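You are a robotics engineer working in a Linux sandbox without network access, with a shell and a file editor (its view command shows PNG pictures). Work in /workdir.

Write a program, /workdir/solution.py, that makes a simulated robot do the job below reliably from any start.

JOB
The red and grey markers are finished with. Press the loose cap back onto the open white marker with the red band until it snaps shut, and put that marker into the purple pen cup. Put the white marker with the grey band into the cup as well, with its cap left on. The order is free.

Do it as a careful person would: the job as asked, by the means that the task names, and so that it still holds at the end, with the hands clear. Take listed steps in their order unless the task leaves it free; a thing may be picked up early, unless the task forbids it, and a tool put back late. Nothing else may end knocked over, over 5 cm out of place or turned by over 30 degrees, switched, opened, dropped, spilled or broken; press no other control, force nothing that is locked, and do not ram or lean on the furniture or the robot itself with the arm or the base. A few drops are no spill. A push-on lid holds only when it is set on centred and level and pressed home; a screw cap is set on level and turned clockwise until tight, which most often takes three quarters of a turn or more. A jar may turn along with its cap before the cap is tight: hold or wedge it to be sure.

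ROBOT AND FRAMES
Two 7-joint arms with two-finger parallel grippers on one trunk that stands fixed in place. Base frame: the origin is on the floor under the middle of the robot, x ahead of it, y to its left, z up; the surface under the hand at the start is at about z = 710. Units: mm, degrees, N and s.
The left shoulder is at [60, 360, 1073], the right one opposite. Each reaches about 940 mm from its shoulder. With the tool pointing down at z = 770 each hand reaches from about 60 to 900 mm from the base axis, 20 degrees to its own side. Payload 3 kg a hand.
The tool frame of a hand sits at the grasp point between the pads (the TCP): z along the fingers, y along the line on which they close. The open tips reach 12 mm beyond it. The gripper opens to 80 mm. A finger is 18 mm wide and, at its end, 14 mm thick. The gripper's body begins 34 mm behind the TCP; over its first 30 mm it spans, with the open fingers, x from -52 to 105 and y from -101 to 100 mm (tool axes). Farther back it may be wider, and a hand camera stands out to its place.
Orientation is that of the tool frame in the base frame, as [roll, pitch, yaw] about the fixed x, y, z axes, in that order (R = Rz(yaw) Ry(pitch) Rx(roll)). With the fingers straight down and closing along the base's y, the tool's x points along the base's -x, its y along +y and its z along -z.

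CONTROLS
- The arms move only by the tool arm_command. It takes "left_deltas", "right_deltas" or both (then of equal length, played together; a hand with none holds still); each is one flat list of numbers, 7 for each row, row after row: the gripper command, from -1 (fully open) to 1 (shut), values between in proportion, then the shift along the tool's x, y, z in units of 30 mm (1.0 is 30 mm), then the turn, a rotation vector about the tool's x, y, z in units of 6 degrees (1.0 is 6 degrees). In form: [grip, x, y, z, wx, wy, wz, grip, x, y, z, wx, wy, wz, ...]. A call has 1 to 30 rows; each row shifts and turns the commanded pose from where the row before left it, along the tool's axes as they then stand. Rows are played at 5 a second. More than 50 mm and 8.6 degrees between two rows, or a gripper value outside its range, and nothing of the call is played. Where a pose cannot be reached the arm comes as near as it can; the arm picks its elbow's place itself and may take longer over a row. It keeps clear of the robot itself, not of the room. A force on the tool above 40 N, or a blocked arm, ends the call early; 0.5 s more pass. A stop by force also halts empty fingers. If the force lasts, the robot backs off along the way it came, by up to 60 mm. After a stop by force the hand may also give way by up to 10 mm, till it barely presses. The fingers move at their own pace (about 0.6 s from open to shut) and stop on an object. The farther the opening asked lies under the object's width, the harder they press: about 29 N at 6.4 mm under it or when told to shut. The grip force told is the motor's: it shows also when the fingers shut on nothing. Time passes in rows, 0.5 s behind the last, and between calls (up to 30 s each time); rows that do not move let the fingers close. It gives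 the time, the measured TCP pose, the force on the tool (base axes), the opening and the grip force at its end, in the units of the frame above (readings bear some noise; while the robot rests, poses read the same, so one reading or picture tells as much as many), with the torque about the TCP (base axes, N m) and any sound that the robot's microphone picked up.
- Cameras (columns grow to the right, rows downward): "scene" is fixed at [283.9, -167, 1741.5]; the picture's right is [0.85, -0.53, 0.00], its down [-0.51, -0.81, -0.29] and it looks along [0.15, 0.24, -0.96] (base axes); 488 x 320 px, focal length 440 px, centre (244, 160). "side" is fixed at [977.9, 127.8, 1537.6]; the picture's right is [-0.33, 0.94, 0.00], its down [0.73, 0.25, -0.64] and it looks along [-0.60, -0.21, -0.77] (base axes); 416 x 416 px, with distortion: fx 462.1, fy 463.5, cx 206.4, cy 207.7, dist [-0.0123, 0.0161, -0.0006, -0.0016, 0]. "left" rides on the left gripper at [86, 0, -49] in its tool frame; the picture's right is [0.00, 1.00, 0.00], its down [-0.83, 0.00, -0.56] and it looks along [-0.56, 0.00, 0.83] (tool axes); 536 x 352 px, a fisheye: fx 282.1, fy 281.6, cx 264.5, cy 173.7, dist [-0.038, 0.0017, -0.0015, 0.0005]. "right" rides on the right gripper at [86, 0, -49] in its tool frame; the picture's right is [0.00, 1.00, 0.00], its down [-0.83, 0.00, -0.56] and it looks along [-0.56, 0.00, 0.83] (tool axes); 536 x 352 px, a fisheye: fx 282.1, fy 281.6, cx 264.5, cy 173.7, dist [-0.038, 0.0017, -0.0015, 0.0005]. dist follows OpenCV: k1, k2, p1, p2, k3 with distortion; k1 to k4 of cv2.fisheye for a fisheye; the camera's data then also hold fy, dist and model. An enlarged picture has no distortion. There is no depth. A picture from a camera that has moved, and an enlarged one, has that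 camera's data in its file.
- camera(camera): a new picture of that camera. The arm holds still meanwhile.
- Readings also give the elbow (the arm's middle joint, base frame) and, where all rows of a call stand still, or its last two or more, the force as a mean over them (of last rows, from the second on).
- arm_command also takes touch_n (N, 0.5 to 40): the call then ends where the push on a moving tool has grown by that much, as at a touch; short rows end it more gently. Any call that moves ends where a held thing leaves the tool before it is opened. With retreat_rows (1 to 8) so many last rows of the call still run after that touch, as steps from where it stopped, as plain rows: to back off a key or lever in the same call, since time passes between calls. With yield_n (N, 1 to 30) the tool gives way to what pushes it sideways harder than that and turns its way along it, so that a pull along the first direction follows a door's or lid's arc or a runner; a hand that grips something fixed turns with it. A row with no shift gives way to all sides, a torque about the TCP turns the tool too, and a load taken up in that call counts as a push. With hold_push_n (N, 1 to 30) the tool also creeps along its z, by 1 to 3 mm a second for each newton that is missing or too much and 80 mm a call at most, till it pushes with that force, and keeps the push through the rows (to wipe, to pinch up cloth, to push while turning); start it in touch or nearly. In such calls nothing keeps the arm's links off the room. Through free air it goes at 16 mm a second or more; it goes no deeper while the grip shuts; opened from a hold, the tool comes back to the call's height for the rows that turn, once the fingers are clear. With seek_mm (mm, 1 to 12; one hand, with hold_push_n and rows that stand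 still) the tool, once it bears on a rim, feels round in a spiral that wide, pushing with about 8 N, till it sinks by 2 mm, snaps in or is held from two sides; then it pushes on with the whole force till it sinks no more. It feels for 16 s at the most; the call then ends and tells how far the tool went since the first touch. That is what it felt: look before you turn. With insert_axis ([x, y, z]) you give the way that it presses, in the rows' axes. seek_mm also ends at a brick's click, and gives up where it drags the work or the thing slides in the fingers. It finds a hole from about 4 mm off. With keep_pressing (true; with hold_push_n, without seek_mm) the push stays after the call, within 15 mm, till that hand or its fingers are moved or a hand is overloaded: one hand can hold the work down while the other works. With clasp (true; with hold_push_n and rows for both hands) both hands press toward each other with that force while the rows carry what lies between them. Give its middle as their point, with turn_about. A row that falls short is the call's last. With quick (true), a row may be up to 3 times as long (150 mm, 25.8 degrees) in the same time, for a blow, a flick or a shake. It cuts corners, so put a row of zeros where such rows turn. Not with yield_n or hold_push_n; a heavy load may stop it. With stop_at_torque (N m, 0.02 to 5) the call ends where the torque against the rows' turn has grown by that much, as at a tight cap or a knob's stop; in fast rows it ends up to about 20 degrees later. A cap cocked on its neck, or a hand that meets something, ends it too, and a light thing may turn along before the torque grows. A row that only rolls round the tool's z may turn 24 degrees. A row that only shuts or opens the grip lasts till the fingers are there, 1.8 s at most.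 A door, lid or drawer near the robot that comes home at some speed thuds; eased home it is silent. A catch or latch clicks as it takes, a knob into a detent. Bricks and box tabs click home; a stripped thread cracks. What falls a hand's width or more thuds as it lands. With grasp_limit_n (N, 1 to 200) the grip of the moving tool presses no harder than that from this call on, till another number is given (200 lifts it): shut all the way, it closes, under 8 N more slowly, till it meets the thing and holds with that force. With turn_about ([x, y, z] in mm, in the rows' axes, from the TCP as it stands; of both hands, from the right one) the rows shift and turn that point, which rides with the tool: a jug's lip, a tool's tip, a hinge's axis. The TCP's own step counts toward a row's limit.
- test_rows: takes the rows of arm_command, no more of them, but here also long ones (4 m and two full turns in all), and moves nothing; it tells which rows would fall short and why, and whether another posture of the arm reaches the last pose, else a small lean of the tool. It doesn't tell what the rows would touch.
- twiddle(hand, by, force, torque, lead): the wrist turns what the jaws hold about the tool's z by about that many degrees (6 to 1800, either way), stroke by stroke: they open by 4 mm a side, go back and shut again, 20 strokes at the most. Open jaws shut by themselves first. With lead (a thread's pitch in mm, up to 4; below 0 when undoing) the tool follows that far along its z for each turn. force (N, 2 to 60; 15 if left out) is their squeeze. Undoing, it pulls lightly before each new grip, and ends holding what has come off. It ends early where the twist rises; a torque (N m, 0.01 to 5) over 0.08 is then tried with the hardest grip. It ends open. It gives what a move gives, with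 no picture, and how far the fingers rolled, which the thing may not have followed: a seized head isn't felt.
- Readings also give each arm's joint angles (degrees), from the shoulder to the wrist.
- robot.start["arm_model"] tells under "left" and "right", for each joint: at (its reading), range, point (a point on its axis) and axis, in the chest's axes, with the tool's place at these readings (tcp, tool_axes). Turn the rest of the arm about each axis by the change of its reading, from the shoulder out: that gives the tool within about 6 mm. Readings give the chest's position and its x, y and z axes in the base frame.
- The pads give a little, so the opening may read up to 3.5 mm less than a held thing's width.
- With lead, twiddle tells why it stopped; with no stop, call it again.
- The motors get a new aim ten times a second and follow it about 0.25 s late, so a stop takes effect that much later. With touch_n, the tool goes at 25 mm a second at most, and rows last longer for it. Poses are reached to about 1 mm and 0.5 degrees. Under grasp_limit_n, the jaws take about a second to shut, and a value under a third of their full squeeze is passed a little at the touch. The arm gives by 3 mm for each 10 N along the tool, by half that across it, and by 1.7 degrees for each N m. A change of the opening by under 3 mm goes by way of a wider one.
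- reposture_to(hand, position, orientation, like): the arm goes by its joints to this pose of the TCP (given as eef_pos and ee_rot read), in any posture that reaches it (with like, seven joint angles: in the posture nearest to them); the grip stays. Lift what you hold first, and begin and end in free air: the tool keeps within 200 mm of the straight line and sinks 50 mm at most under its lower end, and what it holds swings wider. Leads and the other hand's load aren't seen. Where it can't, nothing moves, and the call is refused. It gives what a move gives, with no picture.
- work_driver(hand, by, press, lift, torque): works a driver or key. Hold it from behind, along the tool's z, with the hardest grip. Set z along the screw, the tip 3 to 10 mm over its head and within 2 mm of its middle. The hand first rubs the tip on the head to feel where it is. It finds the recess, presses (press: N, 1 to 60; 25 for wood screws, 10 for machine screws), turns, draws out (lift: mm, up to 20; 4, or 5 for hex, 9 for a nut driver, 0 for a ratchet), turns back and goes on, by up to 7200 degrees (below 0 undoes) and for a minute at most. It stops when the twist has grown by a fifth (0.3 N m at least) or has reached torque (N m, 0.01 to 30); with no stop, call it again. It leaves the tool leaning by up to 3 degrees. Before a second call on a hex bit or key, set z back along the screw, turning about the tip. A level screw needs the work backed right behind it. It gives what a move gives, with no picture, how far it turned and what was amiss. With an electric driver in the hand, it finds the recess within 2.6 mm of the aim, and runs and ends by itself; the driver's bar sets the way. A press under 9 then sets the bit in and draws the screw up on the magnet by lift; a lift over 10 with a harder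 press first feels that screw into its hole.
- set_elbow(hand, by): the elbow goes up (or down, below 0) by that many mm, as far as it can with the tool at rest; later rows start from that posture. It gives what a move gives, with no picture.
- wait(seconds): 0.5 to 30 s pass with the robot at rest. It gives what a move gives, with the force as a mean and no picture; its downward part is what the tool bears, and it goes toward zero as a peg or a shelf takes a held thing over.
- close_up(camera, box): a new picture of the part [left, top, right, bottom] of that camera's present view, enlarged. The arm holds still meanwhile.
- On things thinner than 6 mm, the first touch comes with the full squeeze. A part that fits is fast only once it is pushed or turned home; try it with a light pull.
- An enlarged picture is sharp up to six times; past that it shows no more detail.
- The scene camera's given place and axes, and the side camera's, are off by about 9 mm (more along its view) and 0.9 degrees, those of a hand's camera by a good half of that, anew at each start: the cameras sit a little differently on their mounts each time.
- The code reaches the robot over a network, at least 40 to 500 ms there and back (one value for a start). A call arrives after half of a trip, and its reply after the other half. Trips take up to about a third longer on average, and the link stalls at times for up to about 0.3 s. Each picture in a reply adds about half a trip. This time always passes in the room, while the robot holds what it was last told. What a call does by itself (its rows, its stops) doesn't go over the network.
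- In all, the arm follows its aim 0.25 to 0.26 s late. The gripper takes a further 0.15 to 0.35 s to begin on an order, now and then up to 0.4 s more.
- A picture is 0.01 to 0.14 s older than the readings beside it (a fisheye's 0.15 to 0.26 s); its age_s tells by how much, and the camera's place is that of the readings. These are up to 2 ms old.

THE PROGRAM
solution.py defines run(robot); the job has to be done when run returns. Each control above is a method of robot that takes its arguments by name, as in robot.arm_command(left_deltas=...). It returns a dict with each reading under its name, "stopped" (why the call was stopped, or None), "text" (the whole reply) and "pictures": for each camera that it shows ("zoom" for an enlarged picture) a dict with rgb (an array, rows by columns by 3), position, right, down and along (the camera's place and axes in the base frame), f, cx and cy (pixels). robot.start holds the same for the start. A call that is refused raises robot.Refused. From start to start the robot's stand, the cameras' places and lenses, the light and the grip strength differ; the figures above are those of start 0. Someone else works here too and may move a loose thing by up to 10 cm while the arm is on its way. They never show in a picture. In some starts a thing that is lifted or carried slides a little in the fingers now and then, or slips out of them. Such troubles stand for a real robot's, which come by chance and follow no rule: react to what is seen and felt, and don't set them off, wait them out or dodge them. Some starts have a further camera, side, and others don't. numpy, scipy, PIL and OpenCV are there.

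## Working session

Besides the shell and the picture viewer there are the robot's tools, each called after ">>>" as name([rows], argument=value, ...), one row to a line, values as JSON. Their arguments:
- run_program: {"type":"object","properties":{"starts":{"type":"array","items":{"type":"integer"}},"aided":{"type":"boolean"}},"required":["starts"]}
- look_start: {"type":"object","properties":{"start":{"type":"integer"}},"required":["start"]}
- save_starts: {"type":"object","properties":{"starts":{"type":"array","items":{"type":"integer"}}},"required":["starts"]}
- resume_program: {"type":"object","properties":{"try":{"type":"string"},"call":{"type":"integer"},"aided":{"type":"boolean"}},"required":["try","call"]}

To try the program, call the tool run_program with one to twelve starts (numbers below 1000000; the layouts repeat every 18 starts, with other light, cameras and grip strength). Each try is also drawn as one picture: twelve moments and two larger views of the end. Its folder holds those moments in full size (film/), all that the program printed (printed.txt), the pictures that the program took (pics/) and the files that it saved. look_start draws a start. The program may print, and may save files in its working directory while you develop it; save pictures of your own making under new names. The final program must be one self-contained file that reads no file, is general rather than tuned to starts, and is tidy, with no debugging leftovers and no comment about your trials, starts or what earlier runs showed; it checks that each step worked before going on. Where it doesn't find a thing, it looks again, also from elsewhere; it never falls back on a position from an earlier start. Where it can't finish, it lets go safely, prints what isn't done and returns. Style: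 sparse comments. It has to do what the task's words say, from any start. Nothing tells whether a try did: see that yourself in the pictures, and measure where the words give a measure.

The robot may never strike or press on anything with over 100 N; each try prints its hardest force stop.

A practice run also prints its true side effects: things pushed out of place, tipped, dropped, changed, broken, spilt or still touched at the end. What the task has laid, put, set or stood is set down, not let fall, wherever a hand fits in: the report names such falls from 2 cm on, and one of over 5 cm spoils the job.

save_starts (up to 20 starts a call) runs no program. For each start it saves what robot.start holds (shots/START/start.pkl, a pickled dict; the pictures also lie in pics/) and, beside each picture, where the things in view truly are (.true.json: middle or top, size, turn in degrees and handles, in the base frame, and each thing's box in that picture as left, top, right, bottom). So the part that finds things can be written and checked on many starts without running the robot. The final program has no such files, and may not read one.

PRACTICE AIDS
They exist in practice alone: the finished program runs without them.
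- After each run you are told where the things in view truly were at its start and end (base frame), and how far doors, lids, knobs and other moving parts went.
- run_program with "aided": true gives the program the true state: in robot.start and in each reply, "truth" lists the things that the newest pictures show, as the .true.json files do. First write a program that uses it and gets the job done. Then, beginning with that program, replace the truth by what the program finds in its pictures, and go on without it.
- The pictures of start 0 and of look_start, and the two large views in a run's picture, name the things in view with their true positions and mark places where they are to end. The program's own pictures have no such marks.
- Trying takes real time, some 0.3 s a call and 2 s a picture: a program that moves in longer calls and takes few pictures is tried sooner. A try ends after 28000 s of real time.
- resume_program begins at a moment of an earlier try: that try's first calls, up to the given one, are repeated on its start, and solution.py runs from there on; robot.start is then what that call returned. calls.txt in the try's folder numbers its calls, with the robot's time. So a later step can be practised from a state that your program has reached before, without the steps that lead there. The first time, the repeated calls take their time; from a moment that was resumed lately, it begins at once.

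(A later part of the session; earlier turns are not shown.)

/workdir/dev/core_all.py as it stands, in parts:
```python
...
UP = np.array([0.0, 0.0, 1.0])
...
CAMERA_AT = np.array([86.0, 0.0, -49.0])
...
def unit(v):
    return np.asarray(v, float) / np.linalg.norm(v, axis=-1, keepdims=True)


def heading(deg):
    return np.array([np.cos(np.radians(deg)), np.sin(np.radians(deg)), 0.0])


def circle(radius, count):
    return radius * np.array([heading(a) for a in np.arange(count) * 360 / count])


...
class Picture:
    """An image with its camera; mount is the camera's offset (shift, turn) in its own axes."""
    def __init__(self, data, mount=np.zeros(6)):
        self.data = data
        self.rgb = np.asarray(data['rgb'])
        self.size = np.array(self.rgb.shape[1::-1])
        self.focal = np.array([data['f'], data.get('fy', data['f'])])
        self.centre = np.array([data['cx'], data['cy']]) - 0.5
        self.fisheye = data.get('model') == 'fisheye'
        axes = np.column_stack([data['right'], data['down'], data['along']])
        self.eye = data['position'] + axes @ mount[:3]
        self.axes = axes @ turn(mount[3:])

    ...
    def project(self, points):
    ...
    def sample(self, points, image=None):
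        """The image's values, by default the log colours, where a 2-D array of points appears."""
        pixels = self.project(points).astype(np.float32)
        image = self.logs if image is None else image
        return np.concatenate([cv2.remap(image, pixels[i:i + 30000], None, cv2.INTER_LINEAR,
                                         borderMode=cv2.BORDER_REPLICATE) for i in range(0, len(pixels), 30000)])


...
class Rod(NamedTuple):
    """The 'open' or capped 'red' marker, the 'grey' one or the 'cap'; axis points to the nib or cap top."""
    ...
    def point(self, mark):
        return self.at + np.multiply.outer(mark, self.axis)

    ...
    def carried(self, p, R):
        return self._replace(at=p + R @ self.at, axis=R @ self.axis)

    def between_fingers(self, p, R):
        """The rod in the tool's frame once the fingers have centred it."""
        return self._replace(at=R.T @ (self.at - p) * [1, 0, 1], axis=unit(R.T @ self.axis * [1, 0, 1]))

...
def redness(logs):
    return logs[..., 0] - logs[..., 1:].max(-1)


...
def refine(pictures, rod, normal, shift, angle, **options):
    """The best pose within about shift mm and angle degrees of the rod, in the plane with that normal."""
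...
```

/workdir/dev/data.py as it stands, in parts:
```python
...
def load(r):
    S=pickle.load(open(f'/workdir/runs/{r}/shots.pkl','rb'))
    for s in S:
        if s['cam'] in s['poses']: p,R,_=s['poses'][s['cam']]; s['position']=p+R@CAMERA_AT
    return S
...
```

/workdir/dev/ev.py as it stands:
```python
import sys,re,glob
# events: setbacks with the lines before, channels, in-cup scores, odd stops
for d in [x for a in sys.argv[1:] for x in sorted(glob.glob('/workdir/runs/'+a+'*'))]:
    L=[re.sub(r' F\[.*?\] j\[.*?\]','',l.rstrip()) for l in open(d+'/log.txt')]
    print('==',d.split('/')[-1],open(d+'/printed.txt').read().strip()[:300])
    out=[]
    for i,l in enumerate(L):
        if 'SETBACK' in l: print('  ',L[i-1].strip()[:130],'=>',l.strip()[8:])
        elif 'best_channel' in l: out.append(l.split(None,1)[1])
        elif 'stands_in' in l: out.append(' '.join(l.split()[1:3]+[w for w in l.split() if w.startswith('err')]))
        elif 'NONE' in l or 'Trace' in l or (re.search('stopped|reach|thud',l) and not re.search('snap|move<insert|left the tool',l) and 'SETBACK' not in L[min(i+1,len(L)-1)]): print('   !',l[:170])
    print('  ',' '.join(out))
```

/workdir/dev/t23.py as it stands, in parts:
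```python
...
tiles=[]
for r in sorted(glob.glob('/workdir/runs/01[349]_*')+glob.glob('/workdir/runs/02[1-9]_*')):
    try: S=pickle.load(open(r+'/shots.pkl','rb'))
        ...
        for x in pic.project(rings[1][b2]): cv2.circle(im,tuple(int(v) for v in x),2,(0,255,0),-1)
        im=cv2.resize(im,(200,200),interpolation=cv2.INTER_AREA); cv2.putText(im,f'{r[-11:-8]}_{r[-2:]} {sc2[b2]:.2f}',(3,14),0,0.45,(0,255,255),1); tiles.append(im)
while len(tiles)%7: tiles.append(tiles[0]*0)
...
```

>>> run_program(starts=[40,46,47,48,49,50])

```text
start 40: the program ran to its end; ended at 358 s after 195 calls; force stops 0; side effects: none; picture: runs/022_start40/film.png
truly, at the start (base frame, mm): red marker middle [681.0, -131.0, 716.0], turned -127.0 degrees; pen cup middle [432.0, 111.0, 759.0], turned -90.0 degrees; grey marker middle [330.0, -34.0, 716.0], turned -92.0 degrees; lilac marker cap middle [465.0, 131.0, 820.0], turned -154.0 degrees; mint green marker cap middle [451.0, 123.0, 823.0], turned -139.0 degrees; pine green marker cap middle [463.0, 90.0, 826.0], turned 106.0 degrees; salmon marker cap middle [451.0, 80.0, 829.0], turned 79.0 degrees; yellow marker cap middle [438.0, 72.0, 825.0], turned 84.0 degrees; light blue marker cap middle [397.0, 117.0, 831.0], turned 27.0 degrees; turquoise marker cap middle [423.0, 74.0, 825.0], turned 101.0 degrees; orchid pink marker cap middle [403.0, 87.0, 819.0], turned 62.0 degrees; pine green marker middle [456.0, 109.0, 775.0], turned 106.0 degrees; salmon marker middle [455.0, 94.0, 777.0], turned 79.0 degrees; lilac marker middle [443.0, 118.0, 772.0], turned -154.0 degrees; yellow marker middle [442.0, 93.0, 775.0], turned 84.0 degrees; mint green marker middle [435.0, 107.0, 774.0], turned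 -139.0 degrees
truly, at the end (base frame, mm): red marker middle [444.0, 132.0, 778.0], turned -109.0 degrees; pen cup middle [433.0, 109.0, 759.0], turned -89.0 degrees; grey marker middle [417.0, 135.0, 778.0], turned -63.0 degrees; grey marker cap middle [414.0, 140.0, 832.0], turned -63.0 degrees; striped drawing middle [402.0, -227.0, 711.0]; red marker cap middle [444.0, 132.0, 832.0], turned -108.0 degrees; lilac marker cap middle [466.0, 130.0, 821.0], turned -155.0 degrees; mint green marker cap middle [451.0, 121.0, 824.0], turned -140.0 degrees
truly, parts that move: table drawer slides from 0 (shut) to 300 (open) mm: 0 at the start, 0 to 0 on the way, 0 at the end

start 46: the program ran to its end; ended at 453 s after 254 calls; force stops 0; side effects: none; picture: runs/022_start46/film.png
truly, at the start (base frame, mm): red marker middle [681.0, -181.0, 716.0], turned -127.0 degrees; pen cup middle [432.0, 61.0, 759.0], turned -90.0 degrees; grey marker middle [330.0, -84.0, 716.0], turned -92.0 degrees; lilac marker cap middle [465.0, 81.0, 820.0], turned -154.0 degrees; pine green marker cap middle [463.0, 41.0, 826.0], turned 106.0 degrees; mint green marker cap middle [451.0, 73.0, 823.0], turned -139.0 degrees; salmon marker cap middle [451.0, 30.0, 829.0], turned 79.0 degrees; yellow marker cap middle [438.0, 22.0, 825.0], turned 84.0 degrees; light blue marker cap middle [396.0, 67.0, 831.0], turned 27.0 degrees; turquoise marker cap middle [423.0, 24.0, 825.0], turned 101.0 degrees; orchid pink marker cap middle [403.0, 37.0, 819.0], turned 62.0 degrees; pine green marker middle [456.0, 59.0, 775.0], turned 106.0 degrees; salmon marker middle [455.0, 44.0, 777.0], turned 79.0 degrees; lilac marker middle [443.0, 68.0, 772.0],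 turned -154.0 degrees; yellow marker middle [442.0, 43.0, 775.0], turned 84.0 degrees; mint green marker middle [435.0, 57.0, 774.0], turned -139.0 degrees
truly, at the end (base frame, mm): red marker middle [442.0, 83.0, 777.0], turned 84.0 degrees; pen cup middle [432.0, 59.0, 759.0], turned -89.0 degrees; grey marker middle [414.0, 73.0, 774.0], turned -49.0 degrees; striped drawing middle [402.0, -277.0, 711.0]
truly, parts that move: table drawer slides from 0 (shut) to 300 (open) mm: 0 at the start, 0 to 0 on the way, 0 at the end

start 47: the program ran to its end; ended at 299 s after 169 calls; force stops 0; side effects: none; picture: runs/022_start47/film.png
truly, at the start (base frame, mm): red marker middle [681.0, -131.0, 716.0], turned -127.0 degrees; pen cup middle [432.0, 111.0, 759.0], turned -90.0 degrees; grey marker middle [330.0, -34.0, 716.0], turned -92.0 degrees; lilac marker cap middle [465.0, 131.0, 820.0], turned -154.0 degrees; mint green marker cap middle [451.0, 123.0, 823.0], turned -139.0 degrees; pine green marker cap middle [463.0, 91.0, 826.0], turned 106.0 degrees; salmon marker cap middle [451.0, 80.0, 829.0], turned 79.0 degrees; yellow marker cap middle [438.0, 72.0, 825.0], turned 84.0 degrees; light blue marker cap middle [396.0, 117.0, 831.0], turned 27.0 degrees; turquoise marker cap middle [423.0, 74.0, 825.0], turned 101.0 degrees; pine green marker middle [456.0, 109.0, 775.0], turned 106.0 degrees; orchid pink marker cap middle [403.0, 87.0, 819.0], turned 62.0 degrees; striped drawing middle [402.0, -226.0, 711.0]; salmon marker middle [455.0, 94.0, 777.0], turned 79.0 degrees; lilac marker middle [443.0, 118.0, 772.0], turned -154.0 degrees; yellow marker middle [442.0, 93.0, 775.0], turned 84.0 degrees
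truly, at the end (base frame, mm): red marker middle [445.0, 135.0, 778.0], turned -111.0 degrees; pen cup middle [433.0, 110.0, 759.0], turned -90.0 degrees; grey marker middle [420.0, 133.0, 778.0], turned -63.0 degrees; red marker cap middle [447.0, 144.0, 832.0], turned -111.0 degrees; striped drawing middle [402.0, -227.0, 711.0]; grey marker cap middle [419.0, 134.0, 832.0], turned -63.0 degrees; lilac marker cap middle [467.0, 130.0, 821.0], turned -156.0 degrees; mint green marker cap middle [453.0, 121.0, 823.0], turned -140.0 degrees

start 48: the program ran to its end; ended at 383 s after 224 calls; force stops 1, the hardest at 40 N; side effects: none; picture: runs/022_start48/film.png
truly, at the start (base frame, mm): red marker middle [681.0, -181.0, 716.0], turned -127.0 degrees; pen cup middle [432.0, 61.0, 759.0], turned -90.0 degrees; grey marker middle [330.0, -84.0, 716.0], turned -92.0 degrees; lilac marker cap middle [465.0, 81.0, 820.0], turned -154.0 degrees; mint green marker cap middle [451.0, 73.0, 823.0], turned -139.0 degrees; pine green marker cap middle [463.0, 40.0, 826.0], turned 106.0 degrees; salmon marker cap middle [451.0, 30.0, 829.0], turned 79.0 degrees; yellow marker cap middle [438.0, 22.0, 825.0], turned 84.0 degrees; light blue marker cap middle [396.0, 67.0, 831.0], turned 27.0 degrees; turquoise marker cap middle [423.0, 24.0, 825.0], turned 101.0 degrees; striped drawing middle [402.0, -277.0, 711.0]; orchid pink marker cap middle [403.0, 37.0, 819.0], turned 62.0 degrees; pine green marker middle [456.0, 59.0, 775.0], turned 106.0 degrees; salmon marker middle [455.0, 44.0, 777.0], turned 79.0 degrees; lilac marker middle [443.0, 68.0, 772.0], turned -154.0 degrees; yellow marker middle [442.0, 43.0, 775.0], turned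 84.0 degrees
truly, at the end (base frame, mm): red marker middle [418.0, 81.0, 778.0], turned -45.0 degrees; pen cup middle [433.0, 59.0, 759.0], turned -90.0 degrees; grey marker middle [439.0, 88.0, 778.0], turned -105.0 degrees; striped drawing middle [402.0, -277.0, 711.0]

start 49: the program ran to its end; ended at 398 s after 222 calls; force stops 0; side effects: none; picture: runs/022_start49/film.png
truly, at the start (base frame, mm): red marker middle [681.0, -131.0, 716.0], turned -127.0 degrees; pen cup middle [432.0, 111.0, 759.0], turned -90.0 degrees; grey marker middle [330.0, -34.0, 716.0], turned -92.0 degrees; lilac marker cap middle [465.0, 131.0, 820.0], turned -154.0 degrees; pine green marker cap middle [463.0, 90.0, 826.0], turned 106.0 degrees; mint green marker cap middle [451.0, 123.0, 823.0], turned -139.0 degrees; salmon marker cap middle [451.0, 80.0, 829.0], turned 79.0 degrees; yellow marker cap middle [438.0, 72.0, 825.0], turned 84.0 degrees; turquoise marker cap middle [423.0, 74.0, 825.0], turned 101.0 degrees; light blue marker cap middle [397.0, 117.0, 831.0], turned 27.0 degrees; orchid pink marker cap middle [403.0, 87.0, 819.0], turned 62.0 degrees; pine green marker middle [456.0, 109.0, 775.0], turned 106.0 degrees; salmon marker middle [455.0, 94.0, 777.0], turned 79.0 degrees; lilac marker middle [443.0, 118.0, 772.0], turned -154.0 degrees; yellow marker middle [442.0, 93.0, 775.0], turned 84.0 degrees; mint green marker middle [435.0, 107.0, 774.0], turned -139.0 degrees
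truly, at the end (base frame, mm): red marker middle [442.0, 139.0, 778.0], turned -110.0 degrees; pen cup middle [431.0, 111.0, 759.0], turned -89.0 degrees; grey marker middle [430.0, 134.0, 777.0], turned -18.0 degrees; red marker cap middle [444.0, 144.0, 832.0], turned -110.0 degrees; grey marker cap middle [425.0, 148.0, 829.0], turned -18.0 degrees; striped drawing middle [402.0, -227.0, 711.0]; lilac marker cap middle [464.0, 132.0, 820.0], turned -152.0 degrees; mint green marker cap middle [450.0, 124.0, 823.0], turned -138.0 degrees; light blue marker cap middle [396.0, 115.0, 831.0], turned 48.0 degrees
truly, parts that move: table drawer slides from 0 (shut) to 300 (open) mm: 0 at the start, 0 to 0 on the way, 0 at the end

start 50: the program ran to its end; ended at 319 s after 175 calls; force stops 0; side effects: none; picture: runs/022_start50/film.png
truly, at the start (base frame, mm): red marker middle [681.0, -181.0, 716.0], turned -127.0 degrees; pen cup middle [432.0, 61.0, 759.0], turned -90.0 degrees; grey marker middle [330.0, -84.0, 716.0], turned -92.0 degrees; lilac marker cap middle [465.0, 81.0, 820.0], turned -154.0 degrees; mint green marker cap middle [451.0, 73.0, 823.0], turned -139.0 degrees; pine green marker cap middle [463.0, 41.0, 826.0], turned 106.0 degrees; salmon marker cap middle [451.0, 30.0, 829.0], turned 79.0 degrees; light blue marker cap middle [396.0, 67.0, 831.0], turned 27.0 degrees; yellow marker cap middle [438.0, 22.0, 825.0], turned 84.0 degrees; turquoise marker cap middle [423.0, 24.0, 825.0], turned 101.0 degrees; orchid pink marker cap middle [403.0, 37.0, 819.0], turned 62.0 degrees; pine green marker middle [456.0, 59.0, 775.0], turned 106.0 degrees; salmon marker middle [455.0, 44.0, 777.0], turned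 79.0 degrees; lilac marker middle [443.0, 68.0, 772.0], turned -154.0 degrees; yellow marker middle [442.0, 43.0, 775.0], turned 84.0 degrees; mint green marker middle [435.0, 57.0, 774.0], turned -139.0 degrees
truly, at the end (base frame, mm): red marker middle [439.0, 90.0, 778.0], turned -111.0 degrees; pen cup middle [432.0, 61.0, 759.0], turned -90.0 degrees; grey marker middle [428.0, 78.0, 777.0], turned -55.0 degrees; striped drawing middle [402.0, -276.0, 711.0]
```

```bash
cd /workdir/dev; python ev.py 022_ | cut -c1-260; for r in ../runs/022_*; do echo -n "$(basename $r): "; grep -c snap $r/log.txt | tr '\n' ' '; grep mouth $r/log.txt | tr '\n' ' '; echo; done | cut -c1-300; sed -i "s#glob.glob('/workdir/runs/01\[349\]_\*')+glob.glob('/workdir/runs/02\[1-9\]_\*')#glob.glob('/workdir/runs/02[2-9]_*')#" t23.py; python t23.py
```

```text
== 022_start40 
   ! 83 145s move<press_cap<cap_marker l [601,-221,842] w11.7 stopped in row 9 (left hand): the force on the tool changed by as much as was asked; the commanded pose now lies 
   ! 84 147s move<press_cap<cap_marker l [600,-224,840] w11.7 stopped in row 8 (left hand): the force on the tool changed by as much as was asked; the commanded pose now lies 
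   ! 92 160s move<press_cap<cap_marker l [600,-223,838] w11.7 stopped in row 8 (left hand): the force on the tool changed by as much as was asked; the commanded pose now lies 
   ! 93 162s move<press_cap<cap_marker l [601,-226,836] w11.7 stopped in row 7 (left hand): the force on the tool changed by as much as was asked; the commanded pose now lies 
   [9.0,21.0] [9.9,27.3] red 0.77 [-12.0,21.0] [-14.5,25.1] grey 0.48
== 022_start46 
   ! 86 148s move<press_cap<cap_marker l [600,-225,843] w11.6 stopped in row 8 (left hand): the force on the tool changed by as much as was asked; the commanded pose now lies 
   ! 87 150s move<press_cap<cap_marker l [601,-228,840] w11.6 stopped in row 7 (left hand): the force on the tool changed by as much as was asked; the commanded pose now lies 
   ! 96 163s move<press_cap<cap_marker l [602,-221,843] w11.6 stopped in row 6 (left hand): the force on the tool changed by as much as was asked; the commanded pose now lies 
   ! 104 174s move<press_cap<cap_marker l [602,-232,840] w11.6 stopped in row 9 (left hand): the force on the tool changed by as much as was asked; the commanded pose now lies
   ! 105 176s move<press_cap<cap_marker l [603,-235,838] w11.6 stopped in row 8 (left hand): the force on the tool changed by as much as was asked; the commanded pose now lies
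   ! 112 192s move<lay_down<empty_hands<cap_marker l [612,-14,732] w11.6 stopped in row 9 (left hand): the force on the tool changed by as much as was asked; the commanded pos
   ! 118 211s move<lay_down<empty_hands<cap_marker r [624,122,726] w11.5 stopped in row 8 (right hand): the force on the tool changed by as much as was asked; the commanded po
   120 215s move<lay_down<empty_hands<cap_marker r [624,122,785] w32.5 => the cap did not snap on
   [6.0,9.0] [5.0,28.6] red 0.72 [3.0,24.0] [-18.6,22.2] grey 0.65
== 022_start47 
   [6.0,18.0] [9.9,27.3] red 0.68 [-12.0,21.0] [-12.3,26.3] grey 0.52
== 022_start48 
   ! 59 102s grip<pick<fetch<cap_marker r [682,-180,722] w24.4 stopped in row 1 (right hand): the force on the tool passed its limit at 40 N (the readings are from after the s
   62 107s travel<make_way<look_at<locate r [681,-277,764] w0.1 stopped in row 7 (right hand): the held thing left the tool; the comm => the open red marker slipped out
   ! 111 176s move<press_cap<cap_marker l [601,-224,841] w12.0 stopped in row 8 (left hand): the force on the tool changed by as much as was asked; the commanded pose now lies
   ! 112 178s move<press_cap<cap_marker l [602,-227,838] w12.0 stopped in row 8 (left hand): the force on the tool changed by as much as was asked; the commanded pose now lies
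   ! 121 191s move<press_cap<cap_marker l [602,-220,841] w12.0 stopped in row 6 (left hand): the force on the tool changed by as much as was asked; the commanded pose now lies
   [-6.0,24.0] [-14.5,25.1] red 0.77 [-3.0,24.0] [7.5,28.0] grey 0.53
== 022_start49 
   72 123s travel<line_up<cap_marker r [663,-281,807] w0.2 stopped in row 9 (right hand): the held thing left the tool; the commanded => the open red marker slipped out
   refine open -0.02 [676.0,-287.0,715.0] [0.9,0.44,0.0] moved[4.8,-5.1,0.0] 6.2d => the open red marker is no longer where it was
   161 279s travel<line_up<hand_over<stow l [601,-30,799] w0.0 heard: thud stopped in row 25 (left hand): the held thing left the too => the grey marker slipped out
   [9.0,21.0] [9.9,27.3] red 0.74 [3.0,6.0] [-5.0,28.6] grey 0.43
== 022_start50 
   [6.0,24.0] [9.9,27.3] red 0.80 [9.0,12.0] [-11.5,16.4] grey 0.56
022_start40: 1     mouth_error [0.0,0.0,-0.0]      mouth_error [0.0,0.0,-0.0]      mouth_error [0.0,0.0,-0.0]  
022_start46: 2     mouth_error [0.0,0.0,-0.0]      mouth_error [0.0,-0.0,0.0]      mouth_error [0.0,-0.0,0.0]      mouth_error [3.8,0.7,0.7]  
022_start47: 1     mouth_error [-0.4,-0.5,0.5]  
022_start48: 1     mouth_error [0.0,0.7,-0.7]      mouth_error [-0.4,0.5,-0.5]      mouth_error [0.2,0.9,-0.9]  
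022_start49: 1     mouth_error [1.0,-0.5,0.5]  
022_start50: 1     mouth_error [0.0,0.0,-0.0]  
022_start40 80 vis 1.00 old 0.49 [-1.7  0. ] new 0.49 [-1.7  0. ] 1.00
022_start40 88 vis 1.00 old 0.49 [-1.5 -0. ] new 0.49 [-1.5 -0. ] 1.00
022_start40 97 vis 1.00 old 0.47 [-1.5 -0. ] new 0.47 [-1.5 -0. ] 1.00
022_start46 83 vis 0.47 old 0.36 [-4.  -0.2] new 0.32 [-7.  -2.2] 0.64
022_start46 91 vis 0.64 old 0.32 [-4.   1.8] new 0.25 [-6.  -3.3] 0.92
022_start46 100 vis 0.64 old 0.31 [-3.8  1.8] new 0.26 [-5.2 -2.8] 0.86
022_start46 161 vis 1.00 old 0.83 [2.7 1.2] new 0.83 [2.7 1.2] 1.00
022_start47 78 vis 1.00 old 0.82 [-0.   0.5] new 0.82 [-0.   0.5] 1.00
022_start48 106 vis 1.00 old 0.85 [-1.2 -1. ] new 0.85 [-1.2 -1. ] 1.00
022_start48 116 vis 1.00 old 0.85 [-1.3 -0.8] new 0.85 [-1.3 -0.8] 1.00
022_start48 125 vis 1.00 old 0.85 [-1.5 -1.2] new 0.85 [-1.5 -1.2] 1.00
022_start49 107 vis 1.00 old 0.79 [-0.  1.] new 0.79 [-0.  1.] 1.00
022_start50 85 vis 0.81 old 0.42 [-1.2 -0. ] new 0.35 [-6.8 -3. ] 1.00
```

View /workdir/v/a.png

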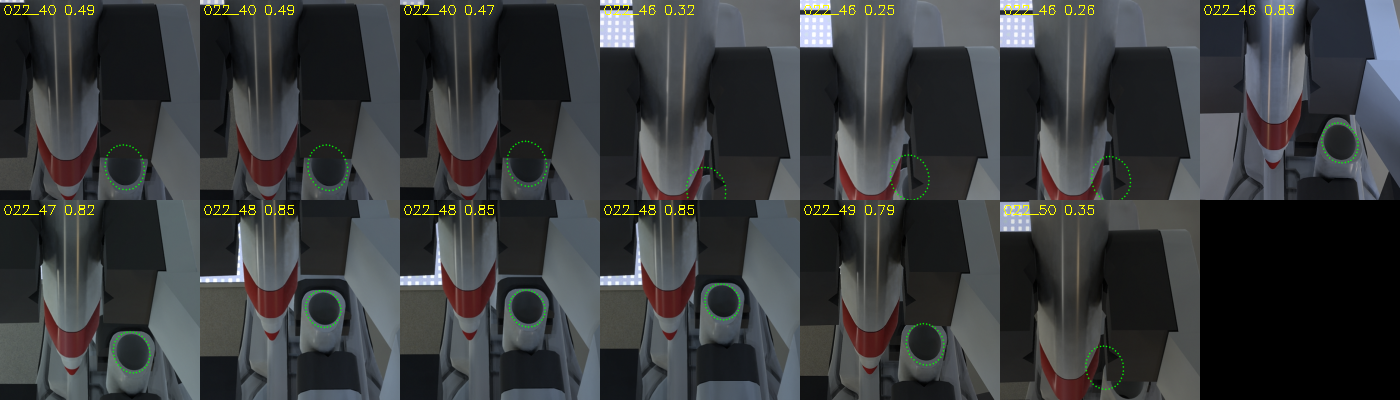

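```bash
cd /workdir/dev && for r in 022_start47 022_start48 022_start40 022_start46; do echo $r; grep -A1 "press_cap\|measure_load<line_up<cap" ../runs/$r/log.txt | grep -v "^--\|close_up" | sed -e 's/ j\[.*\]//' -e 's/stopped in row \([0-9]*\) ([a-z]* hand): the force on the tool changed.*/TOUCH \1/' -e 's/<press_cap<cap_marker//' | cut -c1-110 | head -36; done
```

```text
022_start47
    refine open 1.78 [600.0,-278.0,790.0] [-0.0,0.72,0.7] moved[0.0,-2.1,-0.5] 0.7d 
77 131s move l [583,-206,849] w11.4 F[0.8,-0.1,-0.5]
    mouth_error [-0.4,-0.5,0.5] 
79 133s move l [600,-213,853] w11.4 F[0.0,0.2,-0.1]
80 136s move l [600,-226,840] w11.4 F[0.5,0.3,0.4]
81 139s move l [600,-235,831] w11.4 F[0.2,0.4,0.2] heard: snap TOUCH 14
82 140s move l [600,-234,832] w11.4 F[2.3,-3.1,-4.1]
83 142s grip<release<let_go<cap_marker r [600,-282,795] w40.4 F[0.6,0.6,-0.3]
022_start48
    refine open 1.74 [601.0,-279.0,787.0] [0.0,0.71,0.7] moved[0.0,1.1,-0.5] 0.0d 
105 168s move l [586,-208,846] w12.0 F[-0.8,-1.1,-0.3]
    mouth_error [0.0,0.7,-0.7] 
107 171s move l [600,-214,852] w12.0 F[-0.1,0.0,0.0]
108 172s move<settle l [601,-215,852] w12.0 F[-0.1,-0.3,-1.0]
109 173s move<settle l [601,-215,851] w12.0 F[0.6,0.0,-0.4]
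110 174s move<settle l [601,-215,852] w12.0 F[0.1,-0.6,-0.5]
111 176s move l [601,-224,841] w12.0 F[0.2,1.5,1.0] TOUCH 8
112 178s move l [602,-227,838] w12.0 F[-0.8,0.9,1.7] TOUCH 8
113 180s move l [601,-225,840] w12.0 F[-0.4,0.1,1.0]
114 182s move l [602,-214,850] w12.0 F[0.2,0.3,-0.3]
115 184s move l [586,-212,842] w12.0 F[-0.4,0.3,-0.2]
    mouth_error [-0.4,0.5,-0.5] 
117 186s move l [603,-216,848] w12.0 F[-0.8,0.6,0.3]
118 187s move<settle l [603,-216,847] w12.0 F[-0.6,-0.1,0.5]
119 188s move<settle l [604,-217,846] w12.0 F[1.2,-0.3,-0.3]
120 190s move<settle l [604,-216,847] w12.0 F[1.0,0.6,1.1]
121 191s move l [602,-220,841] w12.0 F[-0.1,0.3,0.1] TOUCH 6
122 193s move l [603,-219,844] w12.0 F[0.4,-0.3,-0.5]
123 194s move l [603,-216,848] w12.0 F[0.9,0.2,0.7]
124 196s move l [587,-212,841] w12.0 F[-0.3,-0.8,0.3]
    mouth_error [0.2,0.9,-0.9] 
126 198s move l [602,-222,851] w12.0 F[-0.1,0.6,-0.7]
127 199s move<settle l [602,-221,850] w12.0 F[0.7,0.2,-0.2]
128 200s move<settle l [602,-221,850] w12.0 F[0.6,0.1,0.8]
129 202s move<settle l [603,-221,849] w12.0 F[-0.3,-0.3,-0.6]
130 204s move l [603,-235,836] w12.0 F[-0.3,0.2,-1.5]
131 208s move l [603,-244,827] w12.0 F[1.5,-0.7,0.5] heard: snap TOUCH 13
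132 209s move l [602,-242,828] w12.0 F[3.5,-4.2,-2.7]
133 210s grip<release<let_go<cap_marker r [602,-292,789] w39.9 F[-0.4,0.1,0.2]
022_start40
    refine open 1.76 [600.0,-276.0,791.0] [-0.0,0.73,0.68] moved[-0.0,-0.7,0.7] 1.9d 
79 139s move l [584,-203,848] w11.7 F[-0.4,0.1,1.2]
    mouth_error [0.0,0.0,-0.0] 
81 142s move l [599,-210,853] w11.7 F[0.1,0.9,-0.2]
82 143s move<settle l [600,-211,852] w11.7 F[0.4,0.2,-0.1]
83 145s move l [601,-221,842] w11.7 F[1.1,-0.4,1.7] TOUCH 9
84 147s move l [600,-224,840] w11.7 F[-1.2,1.5,0.1] TOUCH 8
85 149s move l [600,-221,842] w11.7 F[-0.4,0.5,-0.6]
86 151s move l [600,-210,852] w11.7 F[0.0,0.5,0.0]
87 153s move l [584,-208,845] w11.7 F[0.4,1.0,1.1]
    mouth_error [0.0,0.0,-0.0] 
89 155s move l [600,-211,849] w11.7 F[0.1,0.4,0.0]
90 156s move<settle l [600,-211,847] w11.7 F[-0.4,-0.3,0.3]
91 158s move<settle l [599,-212,848] w11.7 F[0.0,-0.4,0.3]
92 160s move l [600,-223,838] w11.7 F[0.2,0.0,0.8] TOUCH 8
93 162s move l [601,-226,836] w11.7 F[-0.3,1.7,1.9] TOUCH 7
94 163s move l [600,-224,838] w11.7 F[-0.3,-1.6,0.2]
95 166s move l [601,-212,848] w11.7 F[1.0,0.0,0.4]
96 167s move l [585,-211,841] w11.7 F[0.3,1.0,-0.3]
    mouth_error [0.0,0.0,-0.0] 
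98 170s move l [602,-217,849] w11.7 F[0.0,-0.2,-0.3]
99 171s move<settle l [602,-219,849] w11.7 F[0.9,-0.6,0.0]
100 172s move<settle l [601,-220,849] w11.7 F[0.6,0.0,-0.3]
101 174s move l [601,-233,835] w11.7 F[-1.1,1.1,-1.1]
102 178s move l [601,-243,827] w11.7 F[1.3,0.2,-0.1] heard: snap TOUCH 13
103 179s move l [601,-242,828] w11.7 F[2.4,-2.3,-3.1]
104 182s grip<release<let_go<cap_marker r [601,-290,792] w40.5 F[0.0,0.0,-0.1]
022_start46
    refine open 1.77 [601.0,-281.0,792.0] [0.0,0.73,0.68] moved[-0.0,-0.7,1.2] 1.9d 
82 142s move l [585,-208,850] w11.6 F[-0.6,-0.3,0.9]
    mouth_error [0.0,0.0,-0.0] 
84 144s move l [599,-215,854] w11.6 F[-0.6,0.0,0.5]
85 146s move<settle l [600,-214,854] w11.6 F[-0.2,-0.4,-0.4]
86 148s move l [600,-225,843] w11.6 F[-0.9,0.3,0.2] TOUCH 8
87 150s move l [601,-228,840] w11.6 F[-0.3,0.8,1.0] TOUCH 7
88 151s move l [601,-226,843] w11.6 F[0.0,0.3,-0.5]
89 153s move l [602,-214,853] w11.6 F[0.1,0.7,-0.1]
90 155s move l [586,-210,845] w11.6 F[0.1,0.2,-0.3]
    mouth_error [0.0,-0.0,0.0] 
92 157s move l [601,-216,849] w11.6 F[0.1,0.6,-0.9]
93 158s move<settle l [603,-216,849] w11.6 F[0.1,-0.2,-0.3]
94 160s move<settle l [602,-215,849] w11.6 F[-0.3,0.1,-0.1]
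95 161s move<settle l [602,-216,848] w11.6 F[0.5,-0.3,0.2]
96 163s move l [602,-221,843] w11.6 F[0.0,1.6,1.1] TOUCH 6
97 164s move l [602,-219,845] w11.6 F[0.4,0.1,-0.8]
98 166s move l [602,-214,851] w11.6 F[-0.6,-0.3,-0.3]
99 167s move l [587,-211,844] w11.6 F[-0.2,0.1,0.0]
    mouth_error [0.0,-0.0,0.0] 
101 169s move l [601,-219,852] w11.6 F[0.1,0.5,0.4]
102 170s move<settle l [602,-220,852] w11.6 F[-0.1,-0.1,-0.3]
103 172s move<settle l [601,-220,851] w11.6 F[0.8,0.0,-0.7]
104 174s move l [602,-232,840] w11.6 F[-0.3,0.3,0.5] TOUCH 9
105 176s move l [603,-235,838] w11.6 F[0.6,1.1,1.0] TOUCH 8
106 178s move l [601,-233,839] w11.6 F[0.3,-0.5,0.2]
107 180s move l [604,-223,852] w11.6 F[0.6,0.4,0.6]
108 182s move<back_off<disengage<cap_marker l [605,-178,892] w11.6 F[-0.1,-0.1,0.1]
    refine open 1.73 [600.0,244.0,792.0] [-0.0,-0.73,0.68] moved[-0.0,-1.2,1.7] 1.9d 
160 279s move r [616,170,849] w11.6 F[0.2,0.6,0.8]
    mouth_error [3.8,0.7,0.7] 
162 282s move r [598,178,854] w11.6 F[0.1,0.3,-0.1]
163 283s move<settle r [597,178,854] w11.6 F[-0.1,-0.1,0.9]
164 285s move r [596,193,840] w11.6 F[0.2,-0.3,-0.6]
165 288s move r [597,203,832] w11.6 F[0.0,-0.5,0.6] heard: snap TOUCH 14
166 290s move r [596,200,832] w11.6 F[1.8,4.1,-2.0]
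```

```bash
cd /workdir/dev && python - <<'E'
import pickle
S=pickle.load(open('/workdir/runs/019_start28/shots.pkl','rb'))
for s in S:
    if 'press_cap' in s['tag'] or 'measure_load<line_up<cap' in s['tag']:
        print(s['tag'],[t for t in s['truth'] if 'red' in t['name']])
E
sed -n '108,113p' ../runs/022_start48/calls.txt | cut -c1-400; grep "^11[12] " ../runs/022_start48/log.txt | cut -c100-400; cat x1.py | head -30
```

```text
close_up<measure_load<line_up<cap_marker [{'name': 'red marker', 'centre': [600.0, -281.0, 791.0], 'size': [12.0, 13.0, 128.0], 'yaw': -90.0, 'tilt': 45, 'foot_top_z': [741.0, 840.0]}, {'name': 'red marker cap', 'centre': [603.0, -213.0, 856.0], 'size': [12.0, 13.0, 30.0], 'yaw': -90.0, 'tilt': 45, 'foot_top_z': [841.0, 871.0]}]
close_up<press_cap<cap_marker [{'name': 'red marker', 'centre': [600.0, -281.0, 791.0], 'size': [12.0, 13.0, 128.0], 'yaw': -90.0, 'tilt': 45, 'foot_top_z': [741.0, 840.0]}, {'name': 'red marker cap', 'centre': [604.0, -224.0, 846.0], 'size': [12.0, 13.0, 30.0], 'yaw': -90.0, 'tilt': 47, 'foot_top_z': [831.0, 861.0]}]
108 171.8 s arm_command
109 173.0 s arm_command
110 174.2 s arm_command
111 176.4 s arm_command
112 178.5 s arm_command
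113 179.9 s arm_command
pped in row 8 (left hand): the force on the tool changed by as much as was asked; the commanded pose now lies on the row's line, as far along as the tool got
opped in row 8 (left hand): the force on the tool changed by as much as was asked; the commanded pose now lies on the row's line, as far along as the tool got

def dev(robot):
    job = Job(robot)
    job.persist(job.calibrate); job.persist(job.fetch, 'open'); job.persist(job.fetch, 'cap')
    holder = job.carrier('open'); taker = holder.other
    pose = job.line_up(holder, taker.load)
    robot.log('LOADS', _r(holder.load.at), _r(holder.load.axis, 3), _r(taker.load.middle), _r(taker.load.axis, 3))
    def at(gap, a, b):
        p, R = pose(gap); return p + R @ [a, b, 0], R
    def off():
        p, R = pose(0); return _r(R.T @ (taker.p - p))
    taker.move(*pose(28), 4.0); taker.settle(*pose(28))
    holder.close_up(holder.held.point(66), 10); taker.close_up(holder.held.point([30, 90]), 5)
    for a, b in [(0, 0), (2, 0), (3.5, 0), (5, 0), (-2, 0), (-3.5, 0), (-5, 0), (0, 2), (0, 3.5), (0, 5), (0, -2), (0, -3.5), (0, -5)]:
        taker.move(*at(28, a, b), 4.0); taker.settle(*at(28, a, b)); o = off()
        ok = taker.move(*at(12, a, b), 2.0, touch_n=2.5)
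        robot.log('TOL', a, b, o, ok, off(), job.state[taker.name + '_force'])
        taker.move(*at(28, a, b), 4.0)
    job.measure_load(holder, 10.0)
    a, b = 4.5, 3
    taker.move(*at(28, a, b), 4.0); taker.settle(*at(28, a, b))
    holder.close_up(holder.held.point(66), 10); taker.close_up(holder.held.point([30, 90]), 5)
    ok = taker.move(*at(12, a, b), 2.0, touch_n=2.5); robot.log('TOL', a, b, ok, off())
    taker.play([(taker.p, taker.R)] * 5, hold_push_n=9, seek_mm=6, insert_axis=[0, 0, 1]); robot.log('SEEK', off(), job.heard)
    holder.close_up(holder.held.point(50), 20); taker.close_up(holder.held.point([-20, 70]), 5)
```

```bash
cd /workdir && grep -l "TOL" runs/*/log.txt runs/*/printed.txt 2>/dev/null; for f in $(grep -l "TOL" runs/*/log.txt); do echo $f; grep "TOL\|LOADS" $f | cut -c1-130; grep -B1 -A0 "SEEK" $f | cut -c1-420; done
```

```text
runs/014_start14/log.txt
runs/014_start18/log.txt
runs/014_start14/log.txt
LOADS [-0.4, -0.0, 7.5] [-1.0, -0.0, 0.005] [-0.0, 0.0, 7.2] [-0.002, 0.0, -1.0]
TOL 0 0 [-0.1, -0.3, -28.1] True [-0.5, -0.5, -11.2] [-0.2, 0.1, 0.1]
TOL 2 0 [2.2, 0.6, -27.9] True [2.0, 0.2, -13.2] [0.0, 0.8, 2.8]
TOL 3.5 0 [3.4, 0.3, -28.4] False [2.2, -0.0, -13.3] [0.2, 0.9, 0.4]
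TOL 5 0 [5.0, -0.2, -27.8] False [5.1, 0.3, -21.4] [0.0, 0.8, 1.3]
TOL -2 0 [-2.1, 0.5, -27.7] True [-1.1, -0.9, -12.4] [0.5, 0.3, -0.5]
TOL -3.5 0 [-3.0, 0.3, -28.3] False [-3.0, 0.2, -13.3] [-0.5, 0.4, 0.4]
TOL -5 0 [-5.1, 0.5, -27.8] False [-4.7, -0.0, -21.7] [-0.8, 1.3, 1.4]
TOL 0 2 [-0.8, 1.7, -27.5] True [0.3, 1.5, -12.3] [-0.5, 0.2, 0.1]
TOL 0 3.5 [-0.2, 3.7, -27.7] False [0.1, 3.9, -21.7] [-0.8, -0.3, 1.5]
TOL 0 5 [-0.2, 5.6, -28.3] False [0.0, 5.3, -21.6] [-0.6, 1.2, 0.7]
TOL 0 -2 [0.2, -2.4, -28.3] False [-1.0, -2.1, -13.3] [-0.7, 0.5, 0.1]
TOL 0 -3.5 [0.1, -2.9, -27.8] False [0.2, -3.6, -21.8] [0.0, 0.6, 0.1]
TOL 0 -5 [0.0, -5.0, -27.9] False [0.0, -5.1, -21.4] [0.3, 1.3, 1.1]
TOL 4.5 3 False [5.1, 4.4, -13.9]
127 249s dev l [612,-161,838] w11.7 F[0.0,0.2,1.6] j[2,61,47,96,14,12,8] the left tool went since the first touch: [-4.6, -9.1, -7.2] stopped in row 5 (left hand): it sank and bears again, or is held from two sides; the commanded pose is now the measured one
SEEK [9.8, 3.3, -3.7] 
runs/014_start18/log.txt
LOADS [-1.5, -0.0, 8.1] [-1.0, 0.0, 0.0] [-0.1, 0.0, 8.3] [0.003, 0.0, -1.0]
TOL 0 0 [0.1, -0.6, -28.2] True [0.2, 0.6, -12.0] [1.1, 0.5, 0.4]
TOL 2 0 [2.0, -0.5, -28.7] True [1.6, 0.3, -11.9] [0.2, -0.4, 0.4]
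TOL 3.5 0 [3.2, 0.4, -28.2] True [2.2, 0.3, -11.5] [-0.1, 0.2, 0.3]
TOL 5 0 [5.2, -0.5, -28.1] False [3.9, -0.2, -13.9] [2.2, 0.2, 0.1]
TOL -2 0 [-2.2, -0.5, -27.1] False [-3.2, 0.5, -21.9] [0.6, 0.8, 0.0]
TOL -3.5 0 [-3.2, -0.1, -28.2] False [-3.9, -0.5, -22.0] [0.5, 0.3, 0.5]
TOL -5 0 [-4.7, -0.1, -27.8] False [-4.4, -0.6, -22.4] [0.3, 0.5, 0.9]
TOL 0 2 [0.4, 2.2, -28.0] False [0.2, 2.2, -14.0] [0.1, -0.3, 0.8]
TOL 0 3.5 [-0.1, 3.3, -27.9] False [-0.2, 2.2, -17.1] [-0.3, -0.5, 1.2]
TOL 0 5 [0.5, 5.5, -27.8] False [-0.1, 5.4, -21.9] [-0.1, 1.8, 0.9]
TOL 0 -2 [-0.2, -2.1, -28.1] False [-0.6, -1.4, -13.9] [0.4, 1.0, 0.7]
TOL 0 -3.5 [-0.1, -4.0, -27.7] False [-0.2, -2.2, -14.0] [-0.1, 1.0, 0.4]
TOL 0 -5 [0.2, -4.9, -28.6] False [1.1, -4.8, -21.7] [-0.1, 1.5, 1.2]
TOL 4.5 3 False [3.7, 2.5, -22.8]
141 272s dev l [619,-154,847] w11.6 F[0.0,1.3,1.4] j[14,52,32,92,41,21,-6] the left tool went since the first touch: [1.6, -8.0, -5.3] stopped in row 5 (left hand): it sank and bears again, or is held from two sides; the commanded pose is now the measured one
SEEK [2.9, 1.1, -14.3] 
```

```bash
cd /workdir/dev && cat > t24.py <<'E'
import glob,pickle,numpy as np,cv2,sys
from core_all import *
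tiles=[]
for r in sorted(glob.glob('/workdir/runs/019_*')+glob.glob('/workdir/runs/02[1-9]_*')):
    S=pickle.load(open(r+'/shots.pkl','rb'))
    for s in S:
        if 'measure_load<line_up<cap' not in s['tag']: continue
        h=s['cam']; o='left' if h=='right' else 'right'
        p,R,_=s['poses'][h]; q,Q,_=s['poses'][o]
        if abs(Q[:,0]@R[:,2])<0.8: continue
        pic=Picture({**s,'position':p+R@CAMERA_AT},s['mount'])
        m0=Rod('open',UP*7.3,-heading(0)).carried(q,Q)
        m=refine([pic],m0,Q[:,1],7.5,7.5,strict=False,hidden=10.)
        steps=np.arange(-7,7.01,0.1); side=np.cross(Q[:,1],m.axis); side*=np.sign(side@Q[:,2])
        def cen(marks,lift=0):
            w=np.clip(redness(pic.sample(m.point(marks)[:,None]+steps[:,None]*side+unit(pic.eye-m.point(50))*lift))-0.3,0,0.3).sum(0)
            return w@steps/(w.sum()+1e-6), w.sum()*0.1/0.3/len(marks)
        l=m.between_fingers(q,Q)
        print(r[-11:],s['n'],f'at {l.at[0]:5.1f} {l.at[2]:5.1f} ang {np.degrees(l.axis[2]):5.1f} nibz {l.point(55)[2]:5.1f} | nib off %5.1f w%.1f'%cen(np.array([57.,59,61])),'band off %5.1f w%.1f'%cen(np.array([31.,34,37])))
        im=np.ascontiguousarray(s['rgb'][...,::-1]).copy()
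        for x in pic.project(m.point([10,27,40,54,59.5,64])): cv2.circle(im,tuple(int(v) for v in x),3,(0,255,0),-1)
        c=pic.project(m.point(42)).astype(int); k=im.shape[0]//4
        im=cv2.resize(im[max(c[1]-k,0):c[1]+k,max(c[0]-k,0):c[0]+k],(200,200),interpolation=cv2.INTER_AREA); cv2.putText(im,f'{r[-11:-8]}_{r[-2:]}',(3,14),0,0.45,(0,255,255),1); tiles.append(im)
while len(tiles)%7: tiles.append(tiles[0]*0)
cv2.imwrite('/workdir/v/a.png',np.vstack([np.hstack(tiles[i:i+7]) for i in range(0,len(tiles),7)]))
E
python t24.py
```

```text
019_start25 95 at  -0.2   4.7 ang   2.0 nibz   6.6 | nib off   0.0 w3.2 band off   0.2 w7.3
019_start26 79 at   1.7   4.3 ang   1.9 nibz   6.1 | nib off   0.1 w3.1 band off   0.2 w6.6
019_start28 86 at   0.4   6.2 ang   0.7 nibz   6.9 | nib off  -0.1 w3.3 band off  -0.5 w7.0
019_start31 126 at   0.6   7.5 ang   0.0 nibz   7.5 | nib off   0.0 w3.2 band off  -0.7 w6.8
019_start35 85 at   0.0   4.1 ang   1.9 nibz   5.9 | nib off   0.0 w3.1 band off   0.2 w7.3
019_start36 86 at   2.1   6.7 ang   0.0 nibz   6.7 | nib off   0.1 w3.1 band off  -0.5 w6.4
021_start40 85 at  -0.0   7.3 ang  -0.0 nibz   7.3 | nib off  -0.1 w3.2 band off  -0.7 w6.1
021_start41 95 at  -1.1   8.2 ang   0.0 nibz   8.2 | nib off   0.0 w3.1 band off  -0.6 w6.4
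021_start42 74 at  -2.1   6.9 ang   0.0 nibz   6.9 | nib off   0.0 w3.1 band off  -0.5 w7.0
021_start43 97 at   0.4   7.3 ang  -0.0 nibz   7.3 | nib off  -0.0 w3.2 band off  -0.6 w6.5
021_start44 82 at  -2.3   6.9 ang   0.0 nibz   6.9 | nib off   0.0 w3.2 band off  -0.4 w5.9
021_start45 134 at  -0.9   6.2 ang   1.9 nibz   8.0 | nib off  -0.1 w3.3 band off   0.1 w6.2
022_start40 77 at  -0.8   8.8 ang   0.0 nibz   8.8 | nib off   0.1 w3.2 band off  -0.7 w5.9
022_start46 80 at   0.0   8.4 ang   0.0 nibz   8.4 | nib off   0.0 w3.1 band off  -0.9 w5.9
022_start46 158 at  -2.8   7.3 ang   1.9 nibz   9.1 | nib off   0.1 w3.2 band off  -0.2 w6.4
022_start47 75 at   1.7   5.4 ang   0.9 nibz   6.3 | nib off  -0.1 w3.4 band off  -0.5 w6.6
022_start48 103 at  -0.7   8.8 ang   0.0 nibz   8.8 | nib off  -0.0 w3.0 band off  -0.7 w6.1
022_start49 104 at   3.6   6.9 ang  -0.0 nibz   6.9 | nib off   0.0 w3.2 band off  -1.0 w5.1
022_start50 82 at  -1.1   6.9 ang   0.9 nibz   7.8 | nib off  -0.1 w3.2 band off  -0.6 w6.1
```

View /workdir/v/a.png

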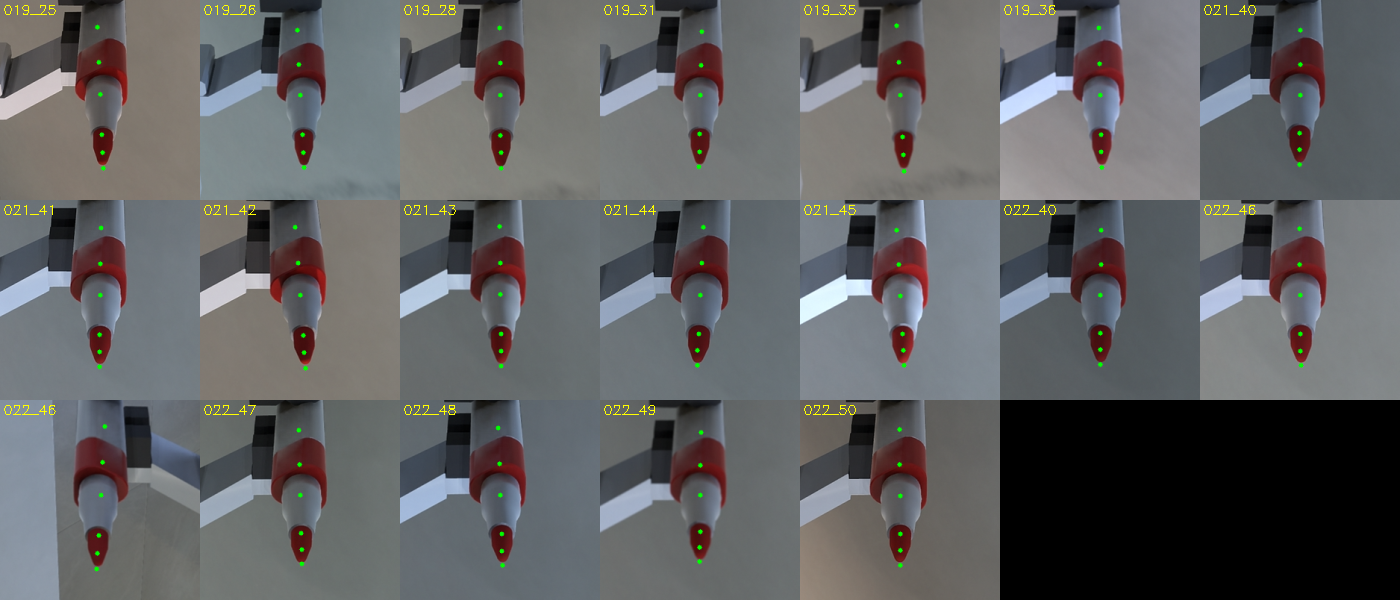

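```bash
cd /workdir && cp solution.py dev/last_dev.py && cat > solution.py <<'E'
import numpy as np
def run(robot):
    def go(rows, **k):
        r = robot.arm_command(left_deltas=[float(v) for row in rows for v in (1, *(np.array(row) / 30), 0, 0, 0)], **k)
        print(r['time'], r['left_eef_pos'], r['right_eef_pos'], r['left_force'], r['left_width'], r['right_width'], r.get('heard'), r['stopped'], [l for l in r['text'].split('\n') if 'first touch' in l])
        return r
    print(robot.start['left_eef_pos'])
    go([[0, 0, 0]] * 5, hold_push_n=8, seek_mm=3)
    go([[0, 0, 1.5]] * 16, touch_n=9)
    go([[0, 0, -1.5]] * 2)
E
```

```text
(no output)
```

>>> resume_program(try="022_start48", call=111)

```text
start 48: the program ran to its end; ended at 180 s after 3 calls; force stops 0; side effects: marker red is still touched; marker red/cap is still touched; picture: runs/023_start48/film.png
truly, at the start (base frame, mm): red marker middle [681.0, -181.0, 716.0], turned -127.0 degrees; pen cup middle [432.0, 61.0, 759.0], turned -90.0 degrees; grey marker middle [330.0, -84.0, 716.0], turned -92.0 degrees; lilac marker cap middle [465.0, 81.0, 820.0], turned -154.0 degrees; mint green marker cap middle [451.0, 73.0, 823.0], turned -139.0 degrees; pine green marker cap middle [463.0, 40.0, 826.0], turned 106.0 degrees; salmon marker cap middle [451.0, 30.0, 829.0], turned 79.0 degrees; yellow marker cap middle [438.0, 22.0, 825.0], turned 84.0 degrees; light blue marker cap middle [396.0, 67.0, 831.0], turned 27.0 degrees; turquoise marker cap middle [423.0, 24.0, 825.0], turned 101.0 degrees; striped drawing middle [402.0, -277.0, 711.0]; orchid pink marker cap middle [403.0, 37.0, 819.0], turned 62.0 degrees; pine green marker middle [456.0, 59.0, 775.0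], turned 106.0 degrees; salmon marker middle [455.0, 44.0, 777.0], turned 79.0 degrees; lilac marker middle [443.0, 68.0, 772.0], turned -154.0 degrees; yellow marker middle [442.0, 43.0, 775.0], turned 84.0 degrees
truly, at the end (base frame, mm): red marker middle [602.0, -285.0, 783.0], turned -88.0 degrees; pen cup middle [432.0, 61.0, 759.0], turned -90.0 degrees; grey marker middle [330.0, -84.0, 716.0], turned -92.0 degrees; red marker cap middle [602.0, -247.0, 822.0], turned -90.0 degrees; emerald green marker cap middle [517.0, -103.0, 716.0], turned 103.0 degrees; rose pink marker cap middle [503.0, -111.0, 716.0], turned 101.0 degrees; striped drawing middle [402.0, -277.0, 711.0]; peach marker cap middle [486.0, -92.0, 716.0], turned 103.0 degrees; cornflower blue marker cap middle [474.0, -98.0, 716.0], turned 31.0 degrees; mauve marker cap middle [463.0, -105.0, 716.0], turned 148.0 degrees; rose pink marker middle [492.0, -57.0, 716.0], turned 103.0 degrees; emerald green marker middle [505.0, -50.0, 716.0], turned 101.0 degrees; peach marker middle [475.0, -39.0, 716.0], turned 101.0 degrees; cornflower blue marker middle [462.0, -44.0, 716.0], turned 23.0 degrees; mauve marker middle [450.0, -51.0, 716.0], turned 166.0 degrees; salmon marker cap middle [451.0, 30.0, 829.0], turned 79.0 degrees
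[599.1, -228.4, 838.7]
177.5 [600.9, -238.0, 830.1] [601.5, -286.1, 791.6] [0.9, 0.4, 2.1] 11.9 11.7 snap stopped in row 5 (left hand): it sank and bears again, or is held from two sides; the commanded pose is now the measured one ['the left tool went since the first touch: [1.1, -2.2, -1.0]']
179.3 [601.2, -240.9, 828.5] [601.9, -289.5, 789.6] [0.5, 0.3, 0.4] 11.9 11.7 None stopped in row 6 (left hand): the force on the tool changed by as much as was asked; the commanded pose now lies on the row's line, as far along as the tool got []
180.3 [601.0, -239.8, 828.8] [601.6, -288.2, 790.2] [1.5, -2.4, -1.7] 11.9 11.7 None None []
```

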